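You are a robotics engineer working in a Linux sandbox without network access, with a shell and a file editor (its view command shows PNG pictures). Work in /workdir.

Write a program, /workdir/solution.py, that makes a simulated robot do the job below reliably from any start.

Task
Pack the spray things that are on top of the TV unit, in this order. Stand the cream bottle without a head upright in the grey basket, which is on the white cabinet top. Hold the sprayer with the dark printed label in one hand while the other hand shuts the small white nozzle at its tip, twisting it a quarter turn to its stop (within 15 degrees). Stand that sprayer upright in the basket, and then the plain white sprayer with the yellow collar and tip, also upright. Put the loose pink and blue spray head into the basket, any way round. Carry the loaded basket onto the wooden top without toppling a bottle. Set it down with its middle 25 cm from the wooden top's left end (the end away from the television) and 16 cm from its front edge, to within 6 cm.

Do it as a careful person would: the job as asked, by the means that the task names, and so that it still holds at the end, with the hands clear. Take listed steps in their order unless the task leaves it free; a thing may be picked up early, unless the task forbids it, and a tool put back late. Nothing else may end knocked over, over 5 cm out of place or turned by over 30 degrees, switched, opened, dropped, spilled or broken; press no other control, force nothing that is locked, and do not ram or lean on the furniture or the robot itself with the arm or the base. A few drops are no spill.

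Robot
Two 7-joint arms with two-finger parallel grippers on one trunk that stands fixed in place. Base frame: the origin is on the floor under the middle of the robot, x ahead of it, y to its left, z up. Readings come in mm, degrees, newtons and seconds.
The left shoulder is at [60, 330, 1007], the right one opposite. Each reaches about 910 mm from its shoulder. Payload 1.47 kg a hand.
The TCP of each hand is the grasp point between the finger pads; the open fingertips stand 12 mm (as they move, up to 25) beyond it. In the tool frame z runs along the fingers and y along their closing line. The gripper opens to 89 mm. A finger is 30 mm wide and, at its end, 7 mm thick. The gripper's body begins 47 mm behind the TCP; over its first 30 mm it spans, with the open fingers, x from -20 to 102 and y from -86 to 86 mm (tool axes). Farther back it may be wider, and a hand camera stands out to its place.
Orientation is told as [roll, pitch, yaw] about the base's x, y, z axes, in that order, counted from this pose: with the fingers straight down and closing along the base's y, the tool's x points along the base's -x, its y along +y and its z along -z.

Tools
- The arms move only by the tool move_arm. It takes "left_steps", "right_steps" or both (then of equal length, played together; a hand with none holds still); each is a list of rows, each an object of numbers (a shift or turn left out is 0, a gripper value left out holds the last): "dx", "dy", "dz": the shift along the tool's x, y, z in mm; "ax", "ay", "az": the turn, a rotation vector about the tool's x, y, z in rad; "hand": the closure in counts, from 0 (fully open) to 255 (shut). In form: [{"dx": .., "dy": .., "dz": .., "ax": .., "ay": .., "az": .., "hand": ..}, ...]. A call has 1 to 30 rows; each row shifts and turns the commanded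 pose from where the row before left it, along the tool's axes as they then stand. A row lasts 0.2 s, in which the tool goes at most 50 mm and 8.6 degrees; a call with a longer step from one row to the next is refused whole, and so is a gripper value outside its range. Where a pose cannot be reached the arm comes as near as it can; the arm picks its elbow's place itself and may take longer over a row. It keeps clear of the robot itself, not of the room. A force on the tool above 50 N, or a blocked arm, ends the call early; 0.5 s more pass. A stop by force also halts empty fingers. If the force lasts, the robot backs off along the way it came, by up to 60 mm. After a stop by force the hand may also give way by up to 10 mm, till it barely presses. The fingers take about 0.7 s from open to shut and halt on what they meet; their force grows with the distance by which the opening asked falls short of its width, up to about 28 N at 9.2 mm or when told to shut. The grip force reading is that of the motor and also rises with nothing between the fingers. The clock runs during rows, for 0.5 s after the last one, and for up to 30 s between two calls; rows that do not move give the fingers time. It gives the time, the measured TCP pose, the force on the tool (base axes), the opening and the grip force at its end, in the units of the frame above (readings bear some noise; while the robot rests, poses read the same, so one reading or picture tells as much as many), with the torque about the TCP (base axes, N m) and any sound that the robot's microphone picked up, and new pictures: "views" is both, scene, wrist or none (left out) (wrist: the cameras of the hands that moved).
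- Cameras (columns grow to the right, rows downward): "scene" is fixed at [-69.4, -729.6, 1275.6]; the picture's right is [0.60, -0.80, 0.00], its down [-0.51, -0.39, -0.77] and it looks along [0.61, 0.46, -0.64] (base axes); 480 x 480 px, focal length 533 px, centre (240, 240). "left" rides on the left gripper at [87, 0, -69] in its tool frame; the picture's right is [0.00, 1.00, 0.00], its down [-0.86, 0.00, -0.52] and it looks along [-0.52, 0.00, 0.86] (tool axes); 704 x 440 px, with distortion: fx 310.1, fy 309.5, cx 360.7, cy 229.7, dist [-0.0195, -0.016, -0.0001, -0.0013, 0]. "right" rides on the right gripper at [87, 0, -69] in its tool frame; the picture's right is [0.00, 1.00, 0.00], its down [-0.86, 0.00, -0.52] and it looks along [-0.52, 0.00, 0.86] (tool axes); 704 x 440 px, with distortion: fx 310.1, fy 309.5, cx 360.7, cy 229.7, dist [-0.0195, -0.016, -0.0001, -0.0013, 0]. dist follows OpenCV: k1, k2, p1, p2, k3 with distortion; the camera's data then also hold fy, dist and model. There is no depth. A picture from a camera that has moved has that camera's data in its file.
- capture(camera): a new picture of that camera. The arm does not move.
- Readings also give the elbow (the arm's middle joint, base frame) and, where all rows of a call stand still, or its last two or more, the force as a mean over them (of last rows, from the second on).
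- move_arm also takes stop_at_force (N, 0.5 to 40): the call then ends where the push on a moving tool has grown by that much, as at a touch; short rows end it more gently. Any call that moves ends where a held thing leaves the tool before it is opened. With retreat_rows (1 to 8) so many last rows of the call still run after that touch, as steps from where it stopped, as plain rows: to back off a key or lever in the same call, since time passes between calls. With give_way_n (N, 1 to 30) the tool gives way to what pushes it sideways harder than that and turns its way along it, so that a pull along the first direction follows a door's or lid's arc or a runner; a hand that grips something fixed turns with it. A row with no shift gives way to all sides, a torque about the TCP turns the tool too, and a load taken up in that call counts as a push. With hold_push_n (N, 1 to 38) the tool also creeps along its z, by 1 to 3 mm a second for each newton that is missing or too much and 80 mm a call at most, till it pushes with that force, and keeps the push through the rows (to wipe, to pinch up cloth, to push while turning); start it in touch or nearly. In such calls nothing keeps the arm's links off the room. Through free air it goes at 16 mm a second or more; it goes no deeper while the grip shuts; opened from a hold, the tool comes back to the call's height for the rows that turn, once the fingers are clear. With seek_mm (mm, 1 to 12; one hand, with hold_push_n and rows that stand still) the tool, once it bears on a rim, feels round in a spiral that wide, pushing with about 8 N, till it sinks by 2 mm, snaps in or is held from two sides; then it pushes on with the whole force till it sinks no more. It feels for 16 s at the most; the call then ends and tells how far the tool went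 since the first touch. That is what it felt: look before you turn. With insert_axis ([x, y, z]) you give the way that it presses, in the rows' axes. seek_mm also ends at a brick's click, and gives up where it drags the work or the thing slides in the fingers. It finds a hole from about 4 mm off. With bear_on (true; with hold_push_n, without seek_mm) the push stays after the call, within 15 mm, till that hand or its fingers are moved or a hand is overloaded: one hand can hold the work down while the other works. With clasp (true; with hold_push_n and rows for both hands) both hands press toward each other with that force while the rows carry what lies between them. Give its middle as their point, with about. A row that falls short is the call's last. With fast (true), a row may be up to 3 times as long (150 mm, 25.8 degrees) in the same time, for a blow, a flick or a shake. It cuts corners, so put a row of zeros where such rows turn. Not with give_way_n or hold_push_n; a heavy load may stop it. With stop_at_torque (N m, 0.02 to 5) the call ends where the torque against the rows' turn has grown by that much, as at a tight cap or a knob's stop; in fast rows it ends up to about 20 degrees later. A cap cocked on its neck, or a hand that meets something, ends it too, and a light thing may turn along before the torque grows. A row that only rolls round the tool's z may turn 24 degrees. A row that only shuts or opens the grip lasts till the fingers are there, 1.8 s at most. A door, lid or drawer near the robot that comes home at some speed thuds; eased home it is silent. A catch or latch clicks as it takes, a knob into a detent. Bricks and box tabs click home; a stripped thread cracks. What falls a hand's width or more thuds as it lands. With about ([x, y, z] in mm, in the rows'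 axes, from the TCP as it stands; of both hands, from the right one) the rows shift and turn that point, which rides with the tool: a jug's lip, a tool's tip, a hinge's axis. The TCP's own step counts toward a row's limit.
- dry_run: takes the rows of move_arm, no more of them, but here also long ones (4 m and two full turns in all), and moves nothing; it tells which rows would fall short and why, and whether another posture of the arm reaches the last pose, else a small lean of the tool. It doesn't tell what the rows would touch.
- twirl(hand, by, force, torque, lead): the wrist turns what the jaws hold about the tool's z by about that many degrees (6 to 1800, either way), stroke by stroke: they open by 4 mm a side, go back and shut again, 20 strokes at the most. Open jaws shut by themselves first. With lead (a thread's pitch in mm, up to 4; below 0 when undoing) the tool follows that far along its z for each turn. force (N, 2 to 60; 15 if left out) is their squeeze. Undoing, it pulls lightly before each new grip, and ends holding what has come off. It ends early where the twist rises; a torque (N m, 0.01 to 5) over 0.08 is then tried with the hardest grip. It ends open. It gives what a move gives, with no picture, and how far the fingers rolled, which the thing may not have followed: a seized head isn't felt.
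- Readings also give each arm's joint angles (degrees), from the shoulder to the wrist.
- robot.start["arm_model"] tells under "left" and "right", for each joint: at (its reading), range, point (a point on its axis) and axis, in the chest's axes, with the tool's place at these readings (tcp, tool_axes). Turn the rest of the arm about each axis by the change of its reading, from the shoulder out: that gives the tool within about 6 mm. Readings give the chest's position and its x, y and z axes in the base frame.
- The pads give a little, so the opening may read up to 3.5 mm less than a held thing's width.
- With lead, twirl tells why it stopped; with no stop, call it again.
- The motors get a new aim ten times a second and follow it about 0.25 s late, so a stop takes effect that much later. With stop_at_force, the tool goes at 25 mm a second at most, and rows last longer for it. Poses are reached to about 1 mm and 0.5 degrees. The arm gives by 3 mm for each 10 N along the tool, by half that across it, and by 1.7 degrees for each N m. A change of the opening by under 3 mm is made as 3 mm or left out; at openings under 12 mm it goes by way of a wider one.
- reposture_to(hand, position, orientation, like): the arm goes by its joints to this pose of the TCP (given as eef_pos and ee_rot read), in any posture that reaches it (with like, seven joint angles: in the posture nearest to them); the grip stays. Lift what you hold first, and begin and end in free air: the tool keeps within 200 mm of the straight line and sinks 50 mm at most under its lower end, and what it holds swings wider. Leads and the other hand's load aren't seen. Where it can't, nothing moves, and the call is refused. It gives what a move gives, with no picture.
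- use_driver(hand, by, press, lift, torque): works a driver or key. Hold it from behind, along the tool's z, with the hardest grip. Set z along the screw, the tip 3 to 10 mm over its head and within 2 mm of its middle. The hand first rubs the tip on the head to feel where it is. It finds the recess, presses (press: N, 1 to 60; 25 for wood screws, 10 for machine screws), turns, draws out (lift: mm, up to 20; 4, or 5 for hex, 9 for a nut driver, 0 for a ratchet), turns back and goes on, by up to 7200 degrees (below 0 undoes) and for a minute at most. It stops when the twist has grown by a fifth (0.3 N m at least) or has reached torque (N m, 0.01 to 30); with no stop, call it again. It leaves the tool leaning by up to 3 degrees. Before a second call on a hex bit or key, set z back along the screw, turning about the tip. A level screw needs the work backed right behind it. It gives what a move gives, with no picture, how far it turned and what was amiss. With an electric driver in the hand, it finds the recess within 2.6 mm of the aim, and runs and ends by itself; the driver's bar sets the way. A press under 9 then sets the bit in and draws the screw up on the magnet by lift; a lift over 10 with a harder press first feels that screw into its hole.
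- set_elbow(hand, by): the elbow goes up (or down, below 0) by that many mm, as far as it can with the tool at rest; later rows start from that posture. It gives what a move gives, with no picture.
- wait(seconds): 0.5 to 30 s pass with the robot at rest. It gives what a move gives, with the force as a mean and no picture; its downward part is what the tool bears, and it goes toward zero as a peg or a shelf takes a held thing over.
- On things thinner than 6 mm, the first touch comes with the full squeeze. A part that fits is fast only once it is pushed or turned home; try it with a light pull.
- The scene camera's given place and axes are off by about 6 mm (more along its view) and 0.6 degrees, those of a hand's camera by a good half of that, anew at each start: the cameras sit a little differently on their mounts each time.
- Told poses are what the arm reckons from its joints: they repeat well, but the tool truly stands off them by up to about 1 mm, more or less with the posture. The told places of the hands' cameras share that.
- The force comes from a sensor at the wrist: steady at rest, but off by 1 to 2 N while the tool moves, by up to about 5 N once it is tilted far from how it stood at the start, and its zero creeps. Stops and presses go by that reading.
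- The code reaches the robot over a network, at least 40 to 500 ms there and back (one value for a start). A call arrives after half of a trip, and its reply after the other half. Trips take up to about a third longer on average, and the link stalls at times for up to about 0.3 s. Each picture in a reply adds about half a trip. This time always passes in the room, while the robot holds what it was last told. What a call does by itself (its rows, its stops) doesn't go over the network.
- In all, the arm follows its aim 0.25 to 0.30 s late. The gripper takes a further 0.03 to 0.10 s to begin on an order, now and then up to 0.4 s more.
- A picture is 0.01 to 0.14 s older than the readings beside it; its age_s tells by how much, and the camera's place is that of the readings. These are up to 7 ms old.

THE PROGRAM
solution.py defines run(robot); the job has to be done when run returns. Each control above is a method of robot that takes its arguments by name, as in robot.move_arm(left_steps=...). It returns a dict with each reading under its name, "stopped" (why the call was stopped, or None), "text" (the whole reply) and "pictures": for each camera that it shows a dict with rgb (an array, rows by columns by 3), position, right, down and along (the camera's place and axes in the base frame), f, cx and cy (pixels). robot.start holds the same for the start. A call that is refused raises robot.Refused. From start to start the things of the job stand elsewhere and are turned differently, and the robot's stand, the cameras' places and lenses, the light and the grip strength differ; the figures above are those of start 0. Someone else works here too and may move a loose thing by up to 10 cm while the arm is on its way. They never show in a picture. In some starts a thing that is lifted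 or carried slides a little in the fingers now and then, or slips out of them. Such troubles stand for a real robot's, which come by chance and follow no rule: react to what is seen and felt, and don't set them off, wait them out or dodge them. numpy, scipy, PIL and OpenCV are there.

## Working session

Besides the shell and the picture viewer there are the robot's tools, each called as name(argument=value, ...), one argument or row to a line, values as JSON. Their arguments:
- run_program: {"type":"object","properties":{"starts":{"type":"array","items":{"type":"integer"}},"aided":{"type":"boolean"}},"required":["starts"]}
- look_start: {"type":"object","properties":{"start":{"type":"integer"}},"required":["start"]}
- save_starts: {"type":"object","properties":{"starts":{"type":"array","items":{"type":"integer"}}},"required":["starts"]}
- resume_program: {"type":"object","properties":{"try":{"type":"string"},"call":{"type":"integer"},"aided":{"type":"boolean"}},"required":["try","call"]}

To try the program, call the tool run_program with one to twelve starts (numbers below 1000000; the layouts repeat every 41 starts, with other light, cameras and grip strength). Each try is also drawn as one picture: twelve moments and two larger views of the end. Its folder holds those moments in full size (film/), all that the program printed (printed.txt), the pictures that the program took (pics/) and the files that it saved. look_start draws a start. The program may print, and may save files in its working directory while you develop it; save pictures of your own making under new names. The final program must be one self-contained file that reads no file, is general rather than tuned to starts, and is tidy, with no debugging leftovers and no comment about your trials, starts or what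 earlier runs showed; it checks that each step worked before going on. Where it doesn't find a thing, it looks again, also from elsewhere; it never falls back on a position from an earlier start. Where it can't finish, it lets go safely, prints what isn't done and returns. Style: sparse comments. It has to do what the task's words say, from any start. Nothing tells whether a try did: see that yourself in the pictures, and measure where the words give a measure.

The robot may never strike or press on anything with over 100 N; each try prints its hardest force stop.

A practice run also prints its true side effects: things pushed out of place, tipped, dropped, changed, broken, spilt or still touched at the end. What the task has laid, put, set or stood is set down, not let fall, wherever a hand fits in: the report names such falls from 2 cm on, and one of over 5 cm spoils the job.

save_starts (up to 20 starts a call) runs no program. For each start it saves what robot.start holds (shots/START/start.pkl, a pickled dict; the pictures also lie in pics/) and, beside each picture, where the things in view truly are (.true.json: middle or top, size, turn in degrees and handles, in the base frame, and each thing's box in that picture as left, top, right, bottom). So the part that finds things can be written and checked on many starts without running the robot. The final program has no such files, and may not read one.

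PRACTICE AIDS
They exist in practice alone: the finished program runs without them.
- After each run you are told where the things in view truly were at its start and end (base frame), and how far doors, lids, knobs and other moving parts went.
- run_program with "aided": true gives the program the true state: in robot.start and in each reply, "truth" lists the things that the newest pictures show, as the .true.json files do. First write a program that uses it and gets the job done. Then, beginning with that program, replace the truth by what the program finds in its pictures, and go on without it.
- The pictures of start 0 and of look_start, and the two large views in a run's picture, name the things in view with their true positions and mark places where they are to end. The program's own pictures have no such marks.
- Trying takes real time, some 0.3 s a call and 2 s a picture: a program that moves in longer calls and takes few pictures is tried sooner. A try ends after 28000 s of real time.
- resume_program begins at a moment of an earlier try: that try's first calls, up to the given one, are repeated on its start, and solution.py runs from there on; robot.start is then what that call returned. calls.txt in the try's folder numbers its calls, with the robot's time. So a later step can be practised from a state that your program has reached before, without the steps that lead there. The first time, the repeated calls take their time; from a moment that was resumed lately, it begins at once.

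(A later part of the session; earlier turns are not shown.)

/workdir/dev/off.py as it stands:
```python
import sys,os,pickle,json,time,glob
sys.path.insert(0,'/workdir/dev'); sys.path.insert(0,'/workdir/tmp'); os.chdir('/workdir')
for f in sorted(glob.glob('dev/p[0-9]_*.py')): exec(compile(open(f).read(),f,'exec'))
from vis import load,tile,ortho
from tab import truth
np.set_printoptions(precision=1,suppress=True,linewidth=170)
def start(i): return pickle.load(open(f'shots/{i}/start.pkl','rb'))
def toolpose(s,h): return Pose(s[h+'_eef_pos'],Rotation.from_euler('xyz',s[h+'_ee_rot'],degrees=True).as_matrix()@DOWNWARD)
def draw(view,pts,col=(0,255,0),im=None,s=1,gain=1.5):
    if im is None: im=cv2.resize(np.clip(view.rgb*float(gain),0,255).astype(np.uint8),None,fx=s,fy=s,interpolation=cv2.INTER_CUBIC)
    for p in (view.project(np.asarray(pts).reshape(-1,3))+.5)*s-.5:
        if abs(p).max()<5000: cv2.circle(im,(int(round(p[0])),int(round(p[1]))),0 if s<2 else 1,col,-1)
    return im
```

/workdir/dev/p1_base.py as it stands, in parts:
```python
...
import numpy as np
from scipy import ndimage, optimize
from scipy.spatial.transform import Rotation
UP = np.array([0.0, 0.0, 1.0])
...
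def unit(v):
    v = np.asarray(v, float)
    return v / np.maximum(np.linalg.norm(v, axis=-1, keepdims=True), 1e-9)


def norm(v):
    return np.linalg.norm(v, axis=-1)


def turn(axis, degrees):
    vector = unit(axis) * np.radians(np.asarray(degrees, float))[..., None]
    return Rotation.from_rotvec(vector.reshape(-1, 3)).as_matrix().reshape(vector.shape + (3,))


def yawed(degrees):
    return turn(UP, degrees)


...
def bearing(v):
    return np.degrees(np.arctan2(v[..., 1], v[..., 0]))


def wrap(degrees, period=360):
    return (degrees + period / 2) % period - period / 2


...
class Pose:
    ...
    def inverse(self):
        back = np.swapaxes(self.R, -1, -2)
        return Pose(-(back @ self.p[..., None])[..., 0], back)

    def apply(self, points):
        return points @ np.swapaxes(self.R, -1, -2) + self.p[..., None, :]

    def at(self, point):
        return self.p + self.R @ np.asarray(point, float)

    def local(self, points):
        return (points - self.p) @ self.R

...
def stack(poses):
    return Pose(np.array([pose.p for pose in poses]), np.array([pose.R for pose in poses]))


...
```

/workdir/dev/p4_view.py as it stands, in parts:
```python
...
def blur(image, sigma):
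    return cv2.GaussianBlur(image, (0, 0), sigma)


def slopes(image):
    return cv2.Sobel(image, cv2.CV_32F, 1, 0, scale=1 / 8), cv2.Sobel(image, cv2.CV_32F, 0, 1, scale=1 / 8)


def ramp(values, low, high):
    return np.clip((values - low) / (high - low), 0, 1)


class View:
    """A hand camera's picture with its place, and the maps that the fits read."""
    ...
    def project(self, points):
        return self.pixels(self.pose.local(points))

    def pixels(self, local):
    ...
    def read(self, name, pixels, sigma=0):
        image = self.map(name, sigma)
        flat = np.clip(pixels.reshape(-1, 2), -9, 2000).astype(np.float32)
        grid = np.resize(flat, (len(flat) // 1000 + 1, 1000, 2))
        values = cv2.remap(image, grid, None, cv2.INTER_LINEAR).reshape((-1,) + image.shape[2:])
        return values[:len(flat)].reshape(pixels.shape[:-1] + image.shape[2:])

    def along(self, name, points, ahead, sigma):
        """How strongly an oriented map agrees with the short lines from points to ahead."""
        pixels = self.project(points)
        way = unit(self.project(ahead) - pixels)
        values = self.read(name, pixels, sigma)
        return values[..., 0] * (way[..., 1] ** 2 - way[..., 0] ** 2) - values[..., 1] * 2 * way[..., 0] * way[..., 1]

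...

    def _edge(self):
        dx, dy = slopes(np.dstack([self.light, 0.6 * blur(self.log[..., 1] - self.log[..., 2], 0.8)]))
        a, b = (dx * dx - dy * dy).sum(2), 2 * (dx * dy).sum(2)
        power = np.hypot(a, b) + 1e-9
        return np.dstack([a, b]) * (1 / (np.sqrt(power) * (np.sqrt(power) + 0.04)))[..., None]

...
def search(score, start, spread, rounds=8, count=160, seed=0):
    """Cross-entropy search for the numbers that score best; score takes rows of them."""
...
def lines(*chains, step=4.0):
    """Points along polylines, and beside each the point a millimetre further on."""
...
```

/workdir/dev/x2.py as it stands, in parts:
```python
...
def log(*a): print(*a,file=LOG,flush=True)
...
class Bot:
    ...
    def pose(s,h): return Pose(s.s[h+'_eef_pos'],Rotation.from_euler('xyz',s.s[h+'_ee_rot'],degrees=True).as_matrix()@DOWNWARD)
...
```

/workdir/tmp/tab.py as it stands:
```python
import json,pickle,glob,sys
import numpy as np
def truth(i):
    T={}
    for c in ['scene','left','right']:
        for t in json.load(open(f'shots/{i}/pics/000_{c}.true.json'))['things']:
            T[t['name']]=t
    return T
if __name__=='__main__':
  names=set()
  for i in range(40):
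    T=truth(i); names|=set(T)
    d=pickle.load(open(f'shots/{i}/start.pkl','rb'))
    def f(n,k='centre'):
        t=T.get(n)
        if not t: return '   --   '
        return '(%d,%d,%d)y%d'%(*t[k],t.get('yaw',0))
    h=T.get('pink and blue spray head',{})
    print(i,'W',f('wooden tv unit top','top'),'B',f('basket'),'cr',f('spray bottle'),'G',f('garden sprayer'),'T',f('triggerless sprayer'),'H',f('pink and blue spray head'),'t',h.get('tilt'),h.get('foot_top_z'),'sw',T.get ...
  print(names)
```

View /workdir/tmp/m.png

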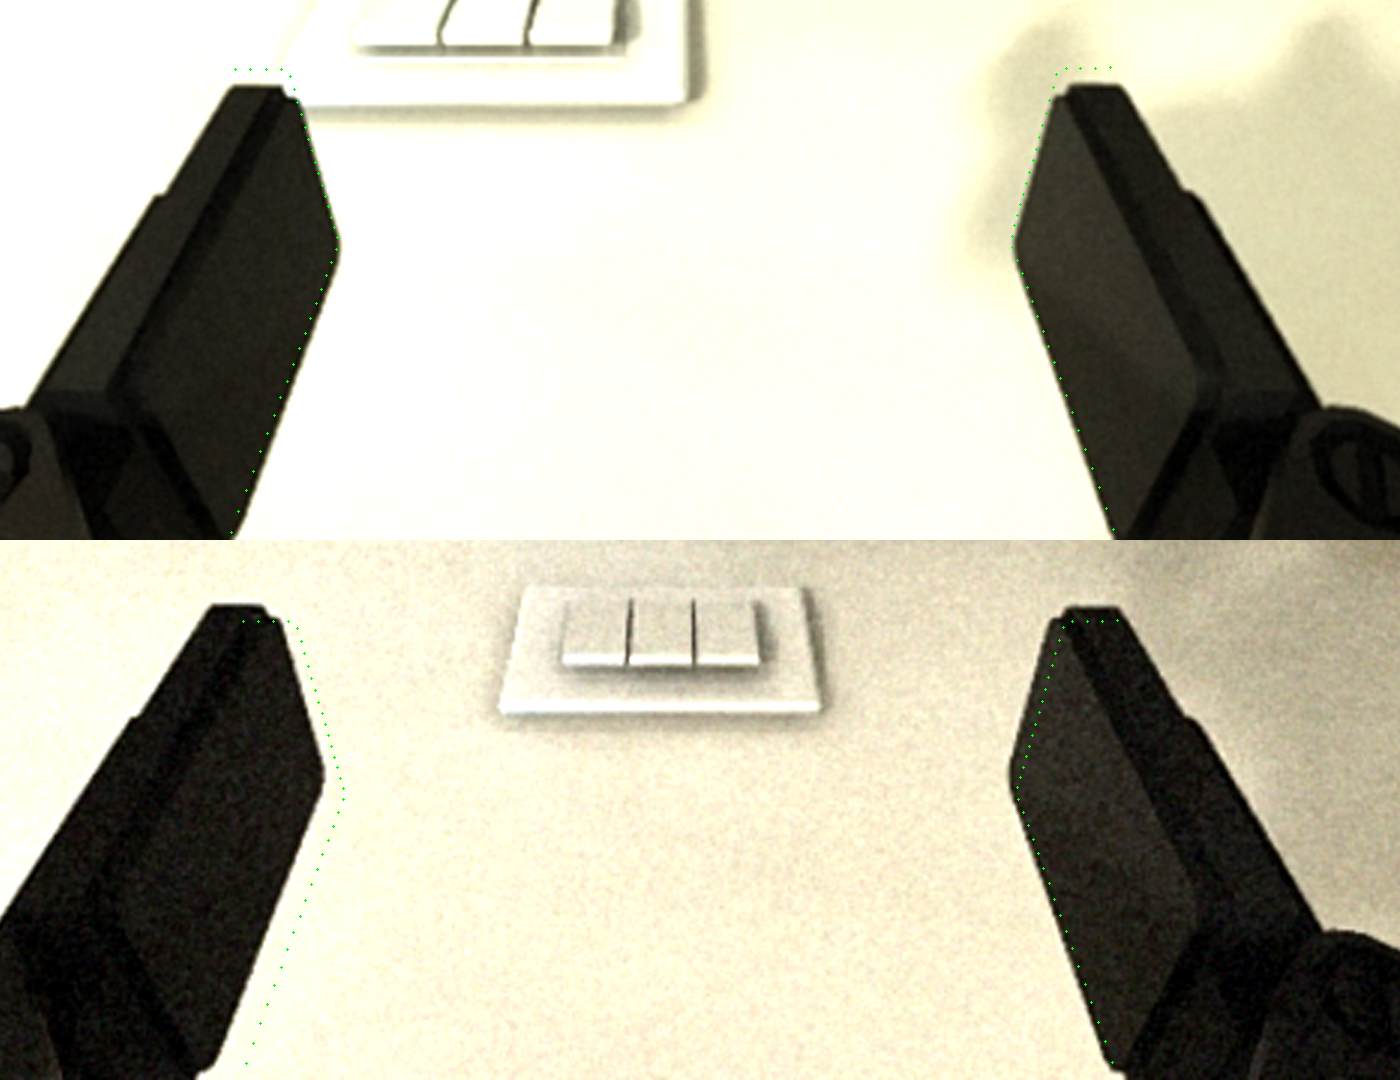

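```bash
cd /workdir; cat > tmp/c2.py <<'E'
exec(open('/workdir/dev/off.py').read())
MOUNT=Pose([86.7,0,-69.7],np.array([[0,1,0],[-.856,0,-.517],[-.517,0,.856]]).T)
def model(g):
    tipx,tipz,padx,padz,farx,y,outy=g
    ch=[[(tipx,outy,0),(tipx,outy,tipz),(tipx,46.5,tipz)],[(padx-2,y,padz),(farx+2,y,padz)],[(farx,y,padz-2),(farx,y,-22)]]
    P,A=lines(*ch,step=1.0)
    m=np.array([1,-1,1])
    return MOUNT.local(np.r_[P,A*m]),MOUNT.local(np.r_[A,P*m])
def sc(v,P,A,S,sig):
    a=v.pixels(P-S[:,None]); w=unit(v.pixels(A-S[:,None])-a); g=v.read('rise',a,sig)
    return (g[...,0]*w[...,1]-g[...,1]*w[...,0]).mean(1)
V=[View(start(i)['pictures'][h]) for i in range(40) for h in ['left','right']]
g=np.array([15,11.5,15,11.5,-15,44.5,51.5])
def fit(v,g,s0=None):
    P,A=model(g)
    if s0 is None: s0,_=search(lambda S:-sc(v,P,A,S,3),[0,0,0],[3,3,3])
    return search(lambda S:-sc(v,P,A,S,0),s0,[.7]*3,count=80)
R=[fit(v,g) for v in V]; S=np.array([r[0] for r in R]); print(S.mean(0),S.std(0),np.sort([r[1] for r in R])[[0,1,5,40,79]]*100)
for it in range(3):
    S0=S-S.mean(0)
    def f(G): return np.array([np.mean([-sc(v,*model(g),s[None],1 if it==0 else 0)[0] for v,s in zip(V[::3],S0[::3])]) for g in G])
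    g,b=search(f,g,[.7]*7,rounds=7,count=70); 
    R=[fit(v,g,s) for v,s in zip(V,S0)]; S=np.array([r[0] for r in R]); print(g,b,S.mean(0),S.std(0),np.sort([r[1] for r in R])[[0,1,5,40,79]]*100)
print(np.round(norm(S),1))
E
time python3 tmp/c2.py
```

```text
[ 0.2 -0.1  1. ] [2.2 1.9 3.2] [42.  54.7 68.2 72.6 77.5]
[ 15.5   9.9  14.9  10.5 -13.9  44.3  51.4] 0.6326118474271017 [0.2 0.  0. ] [2.2 1.9 3.2] [39.9 57.4 70.7 74.4 78.6]
[ 16.2   9.2  15.2  10.  -13.4  44.1  50.9] 0.7129036675693821 [0.1 0.  0. ] [2.2 1.9 3.2] [40.2 58.9 71.  74.5 78.8]
[ 16.2   9.3  15.3   9.9 -13.2  44.   50.9] 0.7140856998315761 [0.1 0.  0. ] [2.2 1.9 3.2] [39.7 59.2 71.  74.5 78.7]
[1.9 2.  2.9 6.3 7.5 2.4 2.4 6.1 2.3 5.2 6.3 2.2 3.1 5.5 4.5 4.7 5.2 4.2 2.9 5.5 6.6 4.4 2.3 3.5 3.  4.  4.3 0.9 4.  2.9 2.9 3.5 2.9 2.9 1.4 6.9 3.1 4.7 3.5 5.6 6.8 4.3
 4.5 0.7 1.6 4.5 2.5 4.6 5.7 2.1 2.5 1.3 5.5 4.9 2.9 4.  2.  6.2 1.9 4.3 3.9 3.1 4.2 2.9 3.8 6.2 6.7 3.9 2.7 5.  3.7 2.3 1.9 8.  8.9 1.5 1.2 2.7 8.  2.9]
real	0m27.612s
user	0m26.149s
sys	0m1.622s
```

```bash
cd /workdir; sed -i 's/^from scipy import ndimage, optimize/from scipy import ndimage\nfrom scipy.spatial import ConvexHull/' dev/p1_base.py; cat > dev/p3_shapes.py <<'E'


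# ---------------------------------------------------------------- shapes (mm)

WOOD_TOP, CABINET_TOP, BASKET_FLOOR = 442.0, 420.0, 3.0
WALL, CABINET_FRONT, CABINET_LEFT, CABINET_RIGHT = 315.0, -60.0, 580.0, -600.0
RIM, RIM_HEIGHT, HANDLE_HEIGHT, RIM_CORNER, FLARE = np.array([166.0, 124.0]), 89.0, 107.0, 45.0, 0.24
NOZZLE, NOZZLE_AXIS = np.array([48.5, 0, 203.0]), unit([0.929, 0, 0.37])
COLLAR = np.array([0, 0, 149.0])
TUBE = np.array([[-10, 0, 45], [-10, 0, 0], [-12, 0, -30], [-16, 0, -60], [-22, 0, -94.0]])
HEAD_WEIGHT = np.array([0, 0, 68.0])


def rod(start, direction, profile, sides=28):
    """Corners of a round part; the profile lists (distance along it, radius)."""
    direction = unit(direction)
    across = unit(np.cross(direction, [0, 1, 0]))
    spokes = turn(direction, np.arange(sides) * 360 / sides) @ across
    return np.concatenate([np.asarray(start, float) + s * direction + r * spokes for s, r in profile])


def slab(outline, half):
    return np.array([[x, y, z] for x, z in outline for y in (-half, half)], float)


class Shape:
    """A rigid thing as named convex parts, with its distance field and points of its skin."""
    CELL = 2.5

    def __init__(self, parts):
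        self.names, self.parts = zip(*parts)
        self.corners = np.concatenate(self.parts)
        self.origin = self.corners.min(0) - 12 * self.CELL
        cells = np.ceil((self.corners.max(0) - self.origin) / self.CELL).astype(int) + 13
        grid = self.origin + self.CELL * np.moveaxis(np.indices(cells), 0, -1)
        inside = np.zeros(cells, bool)
        for part in self.parts:
            near = ((grid > part.min(0) - 1) & (grid < part.max(0) + 1)).all(-1)
            planes = np.unique(ConvexHull(part).equations.round(3), axis=0)
            inside[near] |= (grid[near] @ planes[:, :3].T + planes[:, 3] < 0.5).all(1)
        depth = ndimage.distance_transform_edt(inside)
        self.field = (self.CELL * (ndimage.distance_transform_edt(~inside) - depth)).astype(np.float32)
        self.field -= np.sign(self.field) * self.CELL / 4
        skin = grid[depth == 1]
        self.skin = skin[np.unique(np.round(skin / 13), axis=0, return_index=True)[1]]

    def distance(self, points):
        cell = (points - self.origin) / self.CELL
        inner = np.clip(cell, 0, np.array(self.field.shape) - 1)
        return self.field[tuple(np.moveaxis(np.rint(inner).astype(int), -1, 0))] + 0.8 * self.CELL * norm(cell - inner)

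    def outline(self, pose, view, step=4.0):
        """Points of the shape that lie on its parts' outlines in a view, each with a point just ahead."""
        hulls, chains = [], []
        for part in self.parts:
            pixels = view.project(pose.apply(part)).astype(np.float32)
            order = cv2.convexHull(pixels, returnPoints=False)[:, 0]
            hulls.append(pixels[order])
            chains.append(part[np.r_[order, order[0]]])
        depths = [norm(pose.at(part.mean(0)) - view.pose.p) for part in self.parts]
        points, ahead, owners = [], [], []
        for i, chain in enumerate(chains):
            p, a = lines(chain, step=step)
            pixels, keep = view.project(pose.apply(p)), np.ones(len(p), bool)
            for j, hull in enumerate(hulls):
                if j != i and (depths[j] < depths[i] or self.names[j] == self.names[i]):
                    side, offset = unit(np.roll(hull, -1, 0) - hull), pixels[:, None] - hull
                    keep &= (side[:, 0] * offset[..., 1] - side[:, 1] * offset[..., 0]).min(1) < -0.5
            points.append(p[keep])
            ahead.append(a[keep])
            owners += [self.names[i]] * keep.sum()
        return np.concatenate(points), np.concatenate(ahead), np.array(owners)


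BOTTLE_PARTS = [("body", rod([0, 0, 0], UP, [(0, 42), (3, 45), (66, 45.5), (72, 43), (80, 36), (97, 20)], 40)),
                ("neck", rod([0, 0, 0], UP, [(97, 19.8), (139, 15.5)], 20))]
BOTTLE = Shape(BOTTLE_PARTS + [("mouth", rod([0, 0, 0], UP, [(139, 11.8), (155, 11.8)], 16))])
SPRAYER = Shape(BOTTLE_PARTS + [
    ("collar", rod([0, 0, 0], UP, [(139, 16.5), (157, 16.5), (159, 14.5)], 20)),
    ("head", rod([0, 0, 0], UP, [(159, 10), (170, 10)], 12)),
    ("head", slab([(-11.5, 170), (-11.5, 183), (0, 191), (14, 180), (11, 170)], 8.5)),
    ("head", slab([(0, 191), (40.5, 208), (45, 196), (14, 180)], 8.5)),
    ("head", slab([(3, 193), (-8, 193), (-19, 189), (-18, 187), (0, 190)], 7.5)),
    ("head", slab([(-19, 189), (-29, 181), (-38, 171), (-36.5, 170), (-18, 187)], 7.5)),
    ("nozzle", rod(NOZZLE, NOZZLE_AXIS, [(-6, 7.2), (3.5, 7.2), (6.5, 4.5)], 12))])
HEAD = Shape([
    ("blue", slab([(-28, 74), (-20, 91), (0, 94), (10, 94), (10, 68), (-20, 67)], 11)),
    ("blue", slab([(10, 94), (20, 94), (38, 90), (38, 74), (10, 73)], 10)),
    ("blue", slab([(-22, 89), (-37, 73), (-26, 73)], 8)),
    ("blue", rod([-10, 0, 0], UP, [(57, 10), (68, 10)], 10)),
    ("pink", rod([-10, 0, 0], UP, [(38, 16.5), (55, 16.5), (57, 14)], 14)),
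    ("pink", rod([0, 0, 64], [1, 0, 0], [(0, 4), (16, 4)], 6)),
    ("pink", slab([(17, 74), (25, 74), (25, 58), (14, 58)], 5.5)),
    ("pink", slab([(25, 58), (39, 22), (35, 21), (21, 42), (14, 58)], 5.5)),
    ("pink", rod([38, 0, 82], [1, 0, 0], [(0, 7.5), (8, 7.5), (11, 5)], 8))] + [
    ("tube", rod(a, b - a, [(0, 2.2), (norm(b - a), 2.2)], 6)) for a, b in itertools.pairwise(TUBE)])


def basket_loop(height=RIM_HEIGHT, inset=0.0, step=6.0):
    """Points round the basket's wall at a height, and their level outward normals."""
    radius = RIM_CORNER - FLARE * (RIM_HEIGHT - height) - inset
    angles = np.radians(np.add.outer(np.arange(4) * 90, np.linspace(0, 90, 8)))
    centres = np.array([[1, 1], [-1, 1], [-1, -1], [1, -1]])[:, None] * (RIM - RIM_CORNER)
    loop = (centres + radius * np.stack([np.cos(angles), np.sin(angles)], -1)).reshape(-1, 2)
    loop = np.c_[loop, np.full(len(loop), height)]
    points, ahead = lines(np.r_[loop, loop[:1]], step=step)
    return points, np.cross(ahead - points, UP)


def rim_height(points):
    handle = (np.abs(points[..., 0]) > 120) * np.cos(np.minimum(np.abs(points[..., 1]) / 68, 1) * np.pi / 2) ** 2
    return RIM_HEIGHT + (HANDLE_HEIGHT - RIM_HEIGHT) * handle


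def past_rim(points):
    """Level distance of points outside the rim's outline (below 0 inside), in the basket's frame."""
    corner = np.abs(points[..., :2]) - (RIM - RIM_CORNER)
    return norm(np.maximum(corner, 0)) + np.minimum(corner.max(-1), 0) - RIM_CORNER


def basket_wall_distance(points):
    height = np.clip(points[..., 2], 0, rim_height(points) - 3)
    across = past_rim(points) + 4 + FLARE * np.maximum(RIM_HEIGHT - height, 0)
    return np.hypot(0.97 * across, points[..., 2] - height) - 3


def box_distance(points, low, high):
    beyond = np.maximum(np.array(low) - points, points - np.array(high))
    return norm(np.maximum(beyond, 0)) + np.minimum(beyond.max(-1), 0)
E
cat > dev/p5_find.py <<'E'


# ---------------------------------------------------------------- finding things

MOUNT = Pose([86.7, 0, -69.7], np.array([[0, 1, 0], [-0.856, 0, -0.517], [-0.517, 0, 0.856]]).T)


def mount_error(views):
    """How far a hand's camera sits off its told place, from the open fingers' outline."""
    points, ahead = lines([(16.2, 50.9, 0), (16.2, 50.9, 9.3), (16.2, 46.5, 9.3)], [(13.3, 44, 9.9), (-11.2, 44, 9.9)],
                          [(-13.2, 44, 7.9), (-13.2, 44, -22)], step=1.0)
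    mirror = np.array([1, -1, 1])
    points, ahead = MOUNT.local(np.r_[points, ahead * mirror]), MOUNT.local(np.r_[ahead, points * mirror])

    def score(shifts, sigma):
        total = 0
        for view in views:
            pixels = view.pixels(points - shifts[:, None])
            way, rise = unit(view.pixels(ahead - shifts[:, None]) - pixels), view.read("rise", pixels, sigma)
            total += (rise[..., 1] * way[..., 0] - rise[..., 0] * way[..., 1]).mean(1) / len(views)
        return total

    shift, _ = search(lambda shifts: score(shifts, 3), np.zeros(3), [3] * 3)
    shift, quality = search(lambda shifts: score(shifts, 0), shift, [0.7] * 3)
    return shift if quality > 0.3 else np.zeros(3)


def level(rows, height):
    """Upright poses from rows of x, y and yaw."""
    rows = np.asarray(rows, float)
    return Pose(np.concatenate([rows[..., :2], np.full(rows.shape[:-1] + (1,), height)], -1), yawed(rows[..., 2]))


def grid(*ranges):
    return np.stack(np.meshgrid(*ranges, indexing="ij"), -1).reshape(-1, len(ranges))


def in_batches(score, rows, size=2000):
    return np.concatenate([score(rows[i:i + size]) for i in range(0, len(rows), size)])


def peaks(rows, scores, apart, count):
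    """The best rows that differ from each other by more than apart in some column."""
    found, scores = [], scores.copy()
    while len(found) < count and np.isfinite(scores).any():
        found.append(rows[np.argmax(scores)])
        scores[(np.abs(rows - found[-1]) <= apart).all(1)] = -np.inf
    return found


def find_room(views):
    """The room's frame: on the floor under the wooden top's front left corner."""
    wood = lines([(0, CABINET_RIGHT, WOOD_TOP), (0, 0, WOOD_TOP)], step=15), \
        lines([(0, 0, WOOD_TOP), (WALL, 0, WOOD_TOP)], step=8)
    cabinet = [(0, CABINET_RIGHT), (CABINET_FRONT, CABINET_RIGHT), (CABINET_FRONT, CABINET_LEFT), (WALL, CABINET_LEFT)]
    edges = wood + (lines([(x, y, CABINET_TOP) for x, y in cabinet], step=25),
                    lines([(WALL, 0, WOOD_TOP), (WALL, -550, WOOD_TOP)], step=30))

    def score(rows, sigma):
        poses, total = level(rows, 0), 0
        for view in views:
            for points, ahead in edges:
                total += view.along("edge", poses.apply(points), poses.apply(ahead), sigma).mean(1)
            for points, ahead in wood:
                out = np.cross(UP, ahead - points) * (5 + 3 * sigma)
                inner, outer = (view.project(poses.apply(points + side * out)) for side in (-1, 1))
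                step = view.read("warm", inner, 1.5) - view.read("warm", outer, 1.5)
                total += (np.clip(step / 0.3, -1, 1) * view.read("visible", inner) * view.read("visible", outer)).mean(1)
        return total / len(views)

    rows = grid(np.arange(250, 700, 8.0), np.arange(-350, 250, 8.0), [-4, 0, 4])
    starts = peaks(rows, in_batches(lambda part: score(part, 3), rows), [25, 25, 10], 3)
    fits = [search(lambda part: score(part, 2), row, [5, 5, 1.5], count=80) for row in starts]
    row, quality = search(lambda part: score(part, 0), max(fits, key=lambda fit: fit[1])[0], [2, 2, 0.3], count=80)
    return level(row, 0), quality


def basket_score(views, poses, sigma):
    rim, out = basket_loop(step=18 if sigma > 1 else 6)
    rim[:, 2] = rim_height(rim)
    ahead = rim + unit(np.roll(rim, -1, 0) - np.roll(rim, 1, 0))
    lattice, normals = basket_loop(42, 4, step=25)
    floor = np.c_[grid(np.linspace(-110, 110, 5), [-65, 0, 65]), np.full(15, BASKET_FLOOR)]
    total = 0
    for view in views:
        total += 2 * view.along("edge", poses.apply(rim), poses.apply(ahead), sigma).mean(1)
        step = view.read("light", view.project(poses.apply(rim + 9 * out)), 1.5) \
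            - view.read("light", view.project(poses.apply(rim - 9 * out)), 1.5)
        total += 0.5 * np.clip(step / 0.25, -1, 1).mean(1)
        if sigma > 1:
            wall = poses.apply(lattice)
            facing = ramp(np.sum(unit(wall - view.pose.p) * ((normals - FLARE * UP) @ poses.inverse.R), -1), 0.1, 0.4)
            total += 1.5 * (facing * view.read("texture", view.project(wall))).mean(1)
            total -= view.read("texture", view.project(poses.apply(floor))).mean(1) / 2
    return total / len(views)


def find_basket(views, rows, height):
    """The basket's pose near the best of the given rows of x, y and yaw."""
    def score(sigma):
        return lambda part: basket_score(views, level(part, height), sigma)

    starts = peaks(rows, in_batches(score(4), rows), [25, 25, 12], 6)
    fits = [search(score(2), row, [7, 7, 3], count=70) for row in starts]
    row, quality = search(score(0.7), max(fits, key=lambda fit: fit[1])[0], [2, 2, 0.7], count=70)
    return level(row, height), quality
E
python3 - <<'E'
s=open('/workdir/dev/p4_view.py').read()
s=s.replace('''    def _edge(self):''','''    def _warm(self):
        return self.log[..., 0] - self.log[..., 2]

    def _texture(self):
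        dx, dy = slopes(self.light)
        xx, xy, yy = blur(dx * dx, 3), blur(dx * dy, 3), blur(dy * dy, 3)
        weaker = np.sqrt(np.maximum((xx + yy) / 2 - np.hypot((xx - yy) / 2, xy), 0))
        return ramp(weaker - np.median(weaker), 0.002, 0.025)

    def _edge(self):''')
open('/workdir/dev/p4_view.py','w').write(s)
E
cat >> dev/off.py <<'E'
def fingers_hidden(tool,w=89):
    return [tool.apply(np.array([[x,k*y,z] for x in(-19,20) for y,z in [(w/2-3,15+13*(1-(w/89)**2)),(w/2+12,15+13*(1-(w/89)**2)),(w/2+22,-25),(w/2+45,-50),(w/2-10,-50)]])) for k in(1,-1)]
def startviews(i):
    s=start(i); V=[]
    for h in['left','right']:
        sh=mount_error([View(s['pictures'][h])]); V.append(View(s['pictures'][h],sh,fingers_hidden(toolpose(s,h))))
    return V
E
cat > tmp/c3.py <<'E'
exec(open('/workdir/dev/off.py').read())
E=[]
for i in range(40):
    V=startviews(i); T=truth(i); W=np.array(T['wooden tv unit top']['top']); t=time.time()
    r,q=find_room(V); t1=time.time()-t
    rows=grid(r.p[0]+np.arange(-20,240,12.),r.p[1]+np.arange(60,480,12.),np.arange(0,180,6.))
    b,qb=find_basket(V,rows,420); B=T['basket']
    e=np.r_[r.p[:2]-W[:2]-[-160,290],bearing(r.R[:,0]),q,b.p[:2]-B['centre'][:2],wrap(bearing(b.R[:,0])-B['yaw'],180),qb]; E.append(e)
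    if i<3 or abs(e[[0,1,4,5]]).max()>9: print(i,e,t1,time.time()-t)
E=np.array(E); np.set_printoptions(precision=2); print(np.median(E,0),E.std(0),E.min(0),E.max(0),sep='\n')
E
time python3 tmp/c3.py
```

```text
0 [ 1.3 -5.1  0.2  3.  -2.   4.1  0.2  0.9] 2.262500286102295 5.401889085769653
1 [-1.8 -8.  -0.6  2.8 -0.9 -2.6  1.3  0.8] 2.365108013153076 5.650400876998901
2 [ -3.6 -12.1   0.3   2.8  -3.6  -1.8  -0.3   0.9] 2.109006404876709 5.1097400188446045
3 [ -5.1 -11.4  -0.    3.7  -2.6  -2.4   0.2   1.2] 1.8783113956451416 4.259743690490723
5 [  3.1 -12.4   0.1   3.4   3.3  -1.   -0.1   1.2] 2.0358285903930664 4.661404848098755
7 [ -2.  -10.5  -0.3   2.8   1.    1.1   0.3   0.9] 1.9364664554595947 4.384607553482056
9 [-1.7 -9.5 -0.2  3.8  0.1 -1.4 -0.1  1.1] 2.2291150093078613 5.570457458496094
11 [  0.7 -11.9   0.    4.3   3.6   0.   -0.4   1.1] 1.6734368801116943 4.524896621704102
12 [ -1.6 -11.8  -0.1   3.   -2.7  -2.8   0.6   0.9] 1.5850529670715332 3.9723899364471436
13 [ -2.6 -10.5   0.    3.6  -2.   -0.8   1.    1. ] 1.9007747173309326 4.3998494148254395
15 [ 0.1 22.7 -0.2  2.6  1.6  1.1 -0.2  1.2] 1.4701342582702637 4.231819152832031
17 [ -0.6 -12.9  -0.4   3.8  -1.1  -3.3  -0.5   1.2] 1.5029947757720947 4.348832607269287
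20 [  1.1 -15.4   0.    2.9   1.6  -0.2   0.4   1.1] 2.1436526775360107 5.240749359130859
21 [ -5.6 -10.7   0.5   4.2  -2.5  -0.2   0.3   1.2] 2.1530659198760986 5.22219705581665
22 [  1.1 -12.7  -0.    2.8  -2.7  -4.8   0.3   0.9] 2.109590530395508 5.2223217487335205
23 [-0.1 -9.3  0.3  2.8 -2.6 -3.   0.   0.9] 1.819211483001709 3.993464469909668
24 [ 2.8 -9.9  0.   2.4  1.5  1.3 -1.3  0.9] 1.6167986392974854 4.110140323638916
25 [  1.9 -10.8   0.1   3.6   0.9   0.8   0.6   0.9] 1.4645440578460693 3.7633907794952393
26 [-1.4 -6.7 -0.4  3.   9.4 -0.4  1.   0.7] 1.858201265335083 4.961189270019531
27 [ -0.8 -12.9  -0.2   3.3   0.3  -0.2  -0.7   0.9] 2.173501968383789 5.1773810386657715
30 [  2.9 -12.8  -0.1   3.6  -0.9  -0.4  -0.5   1.1] 2.275937557220459 5.236757755279541
31 [ 0.8 -9.9 -0.2  4.1  1.3  0.6  1.2  1. ] 1.5637400150299072 4.059209823608398
33 [  1.8 -10.2  -0.6   3.9   3.1  -0.5  -0.8   0.7] 2.0875000953674316 5.744793891906738
34 [-1.2 -9.2  0.1  3.3  0.5  0.1 -0.4  1. ] 2.0754144191741943 4.4276416301727295
38 [ -1.4 -10.2  -0.3   2.8   0.1  -2.1  -1.2   1. ] 1.4806756973266602 4.043004989624023
[-0.31 -9.22 -0.14  3.3  -0.09 -0.22 -0.1   1.  ]
[2.37 5.64 0.26 0.5  2.66 2.16 0.62 0.16]
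[ -5.6  -15.42  -0.59   2.38  -4.5   -4.75  -1.33   0.67]
[ 4.18 22.71  0.52  4.3   9.42  4.33  1.34  1.34]
real	3m18.497s
user	3m22.384s
sys	0m2.054s
```

```bash
cd /workdir; ls; ls dev tmp runs; wc -l dev/*.py
```

```text
dev
pics
runs
shots
solution.py
start0
tmp
dev:
e1.py
e2.py
e3.py
e4.py
kin.py
mont.py
off.py
p1_base.py
p2_kin.py
p3_shapes.py
p4_view.py
p5_find.py
vis.py
x2.py
xlib.py

runs:
003_start0
004_start0
005_start15
006_start1

tmp:
c1.py
c2.py
c3.py
k1.py
k2.py
k3.py
m.png
m2.png
m_left_0.png
m_left_1.png
m_right_0.png
m_right_1.png
m_scene_0.png
m_scene_1.png
o1.py
o2.py
o3.py
t2.py
tab.py
   16 dev/e1.py
   25 dev/e2.py
   16 dev/e3.py
   51 dev/e4.py
   32 dev/kin.py
   14 dev/mont.py
   20 dev/off.py
  104 dev/p1_base.py
   60 dev/p2_kin.py
  129 dev/p3_shapes.py
  126 dev/p4_view.py
  106 dev/p5_find.py
   30 dev/vis.py
   61 dev/x2.py
   51 dev/xlib.py
  841 total
```

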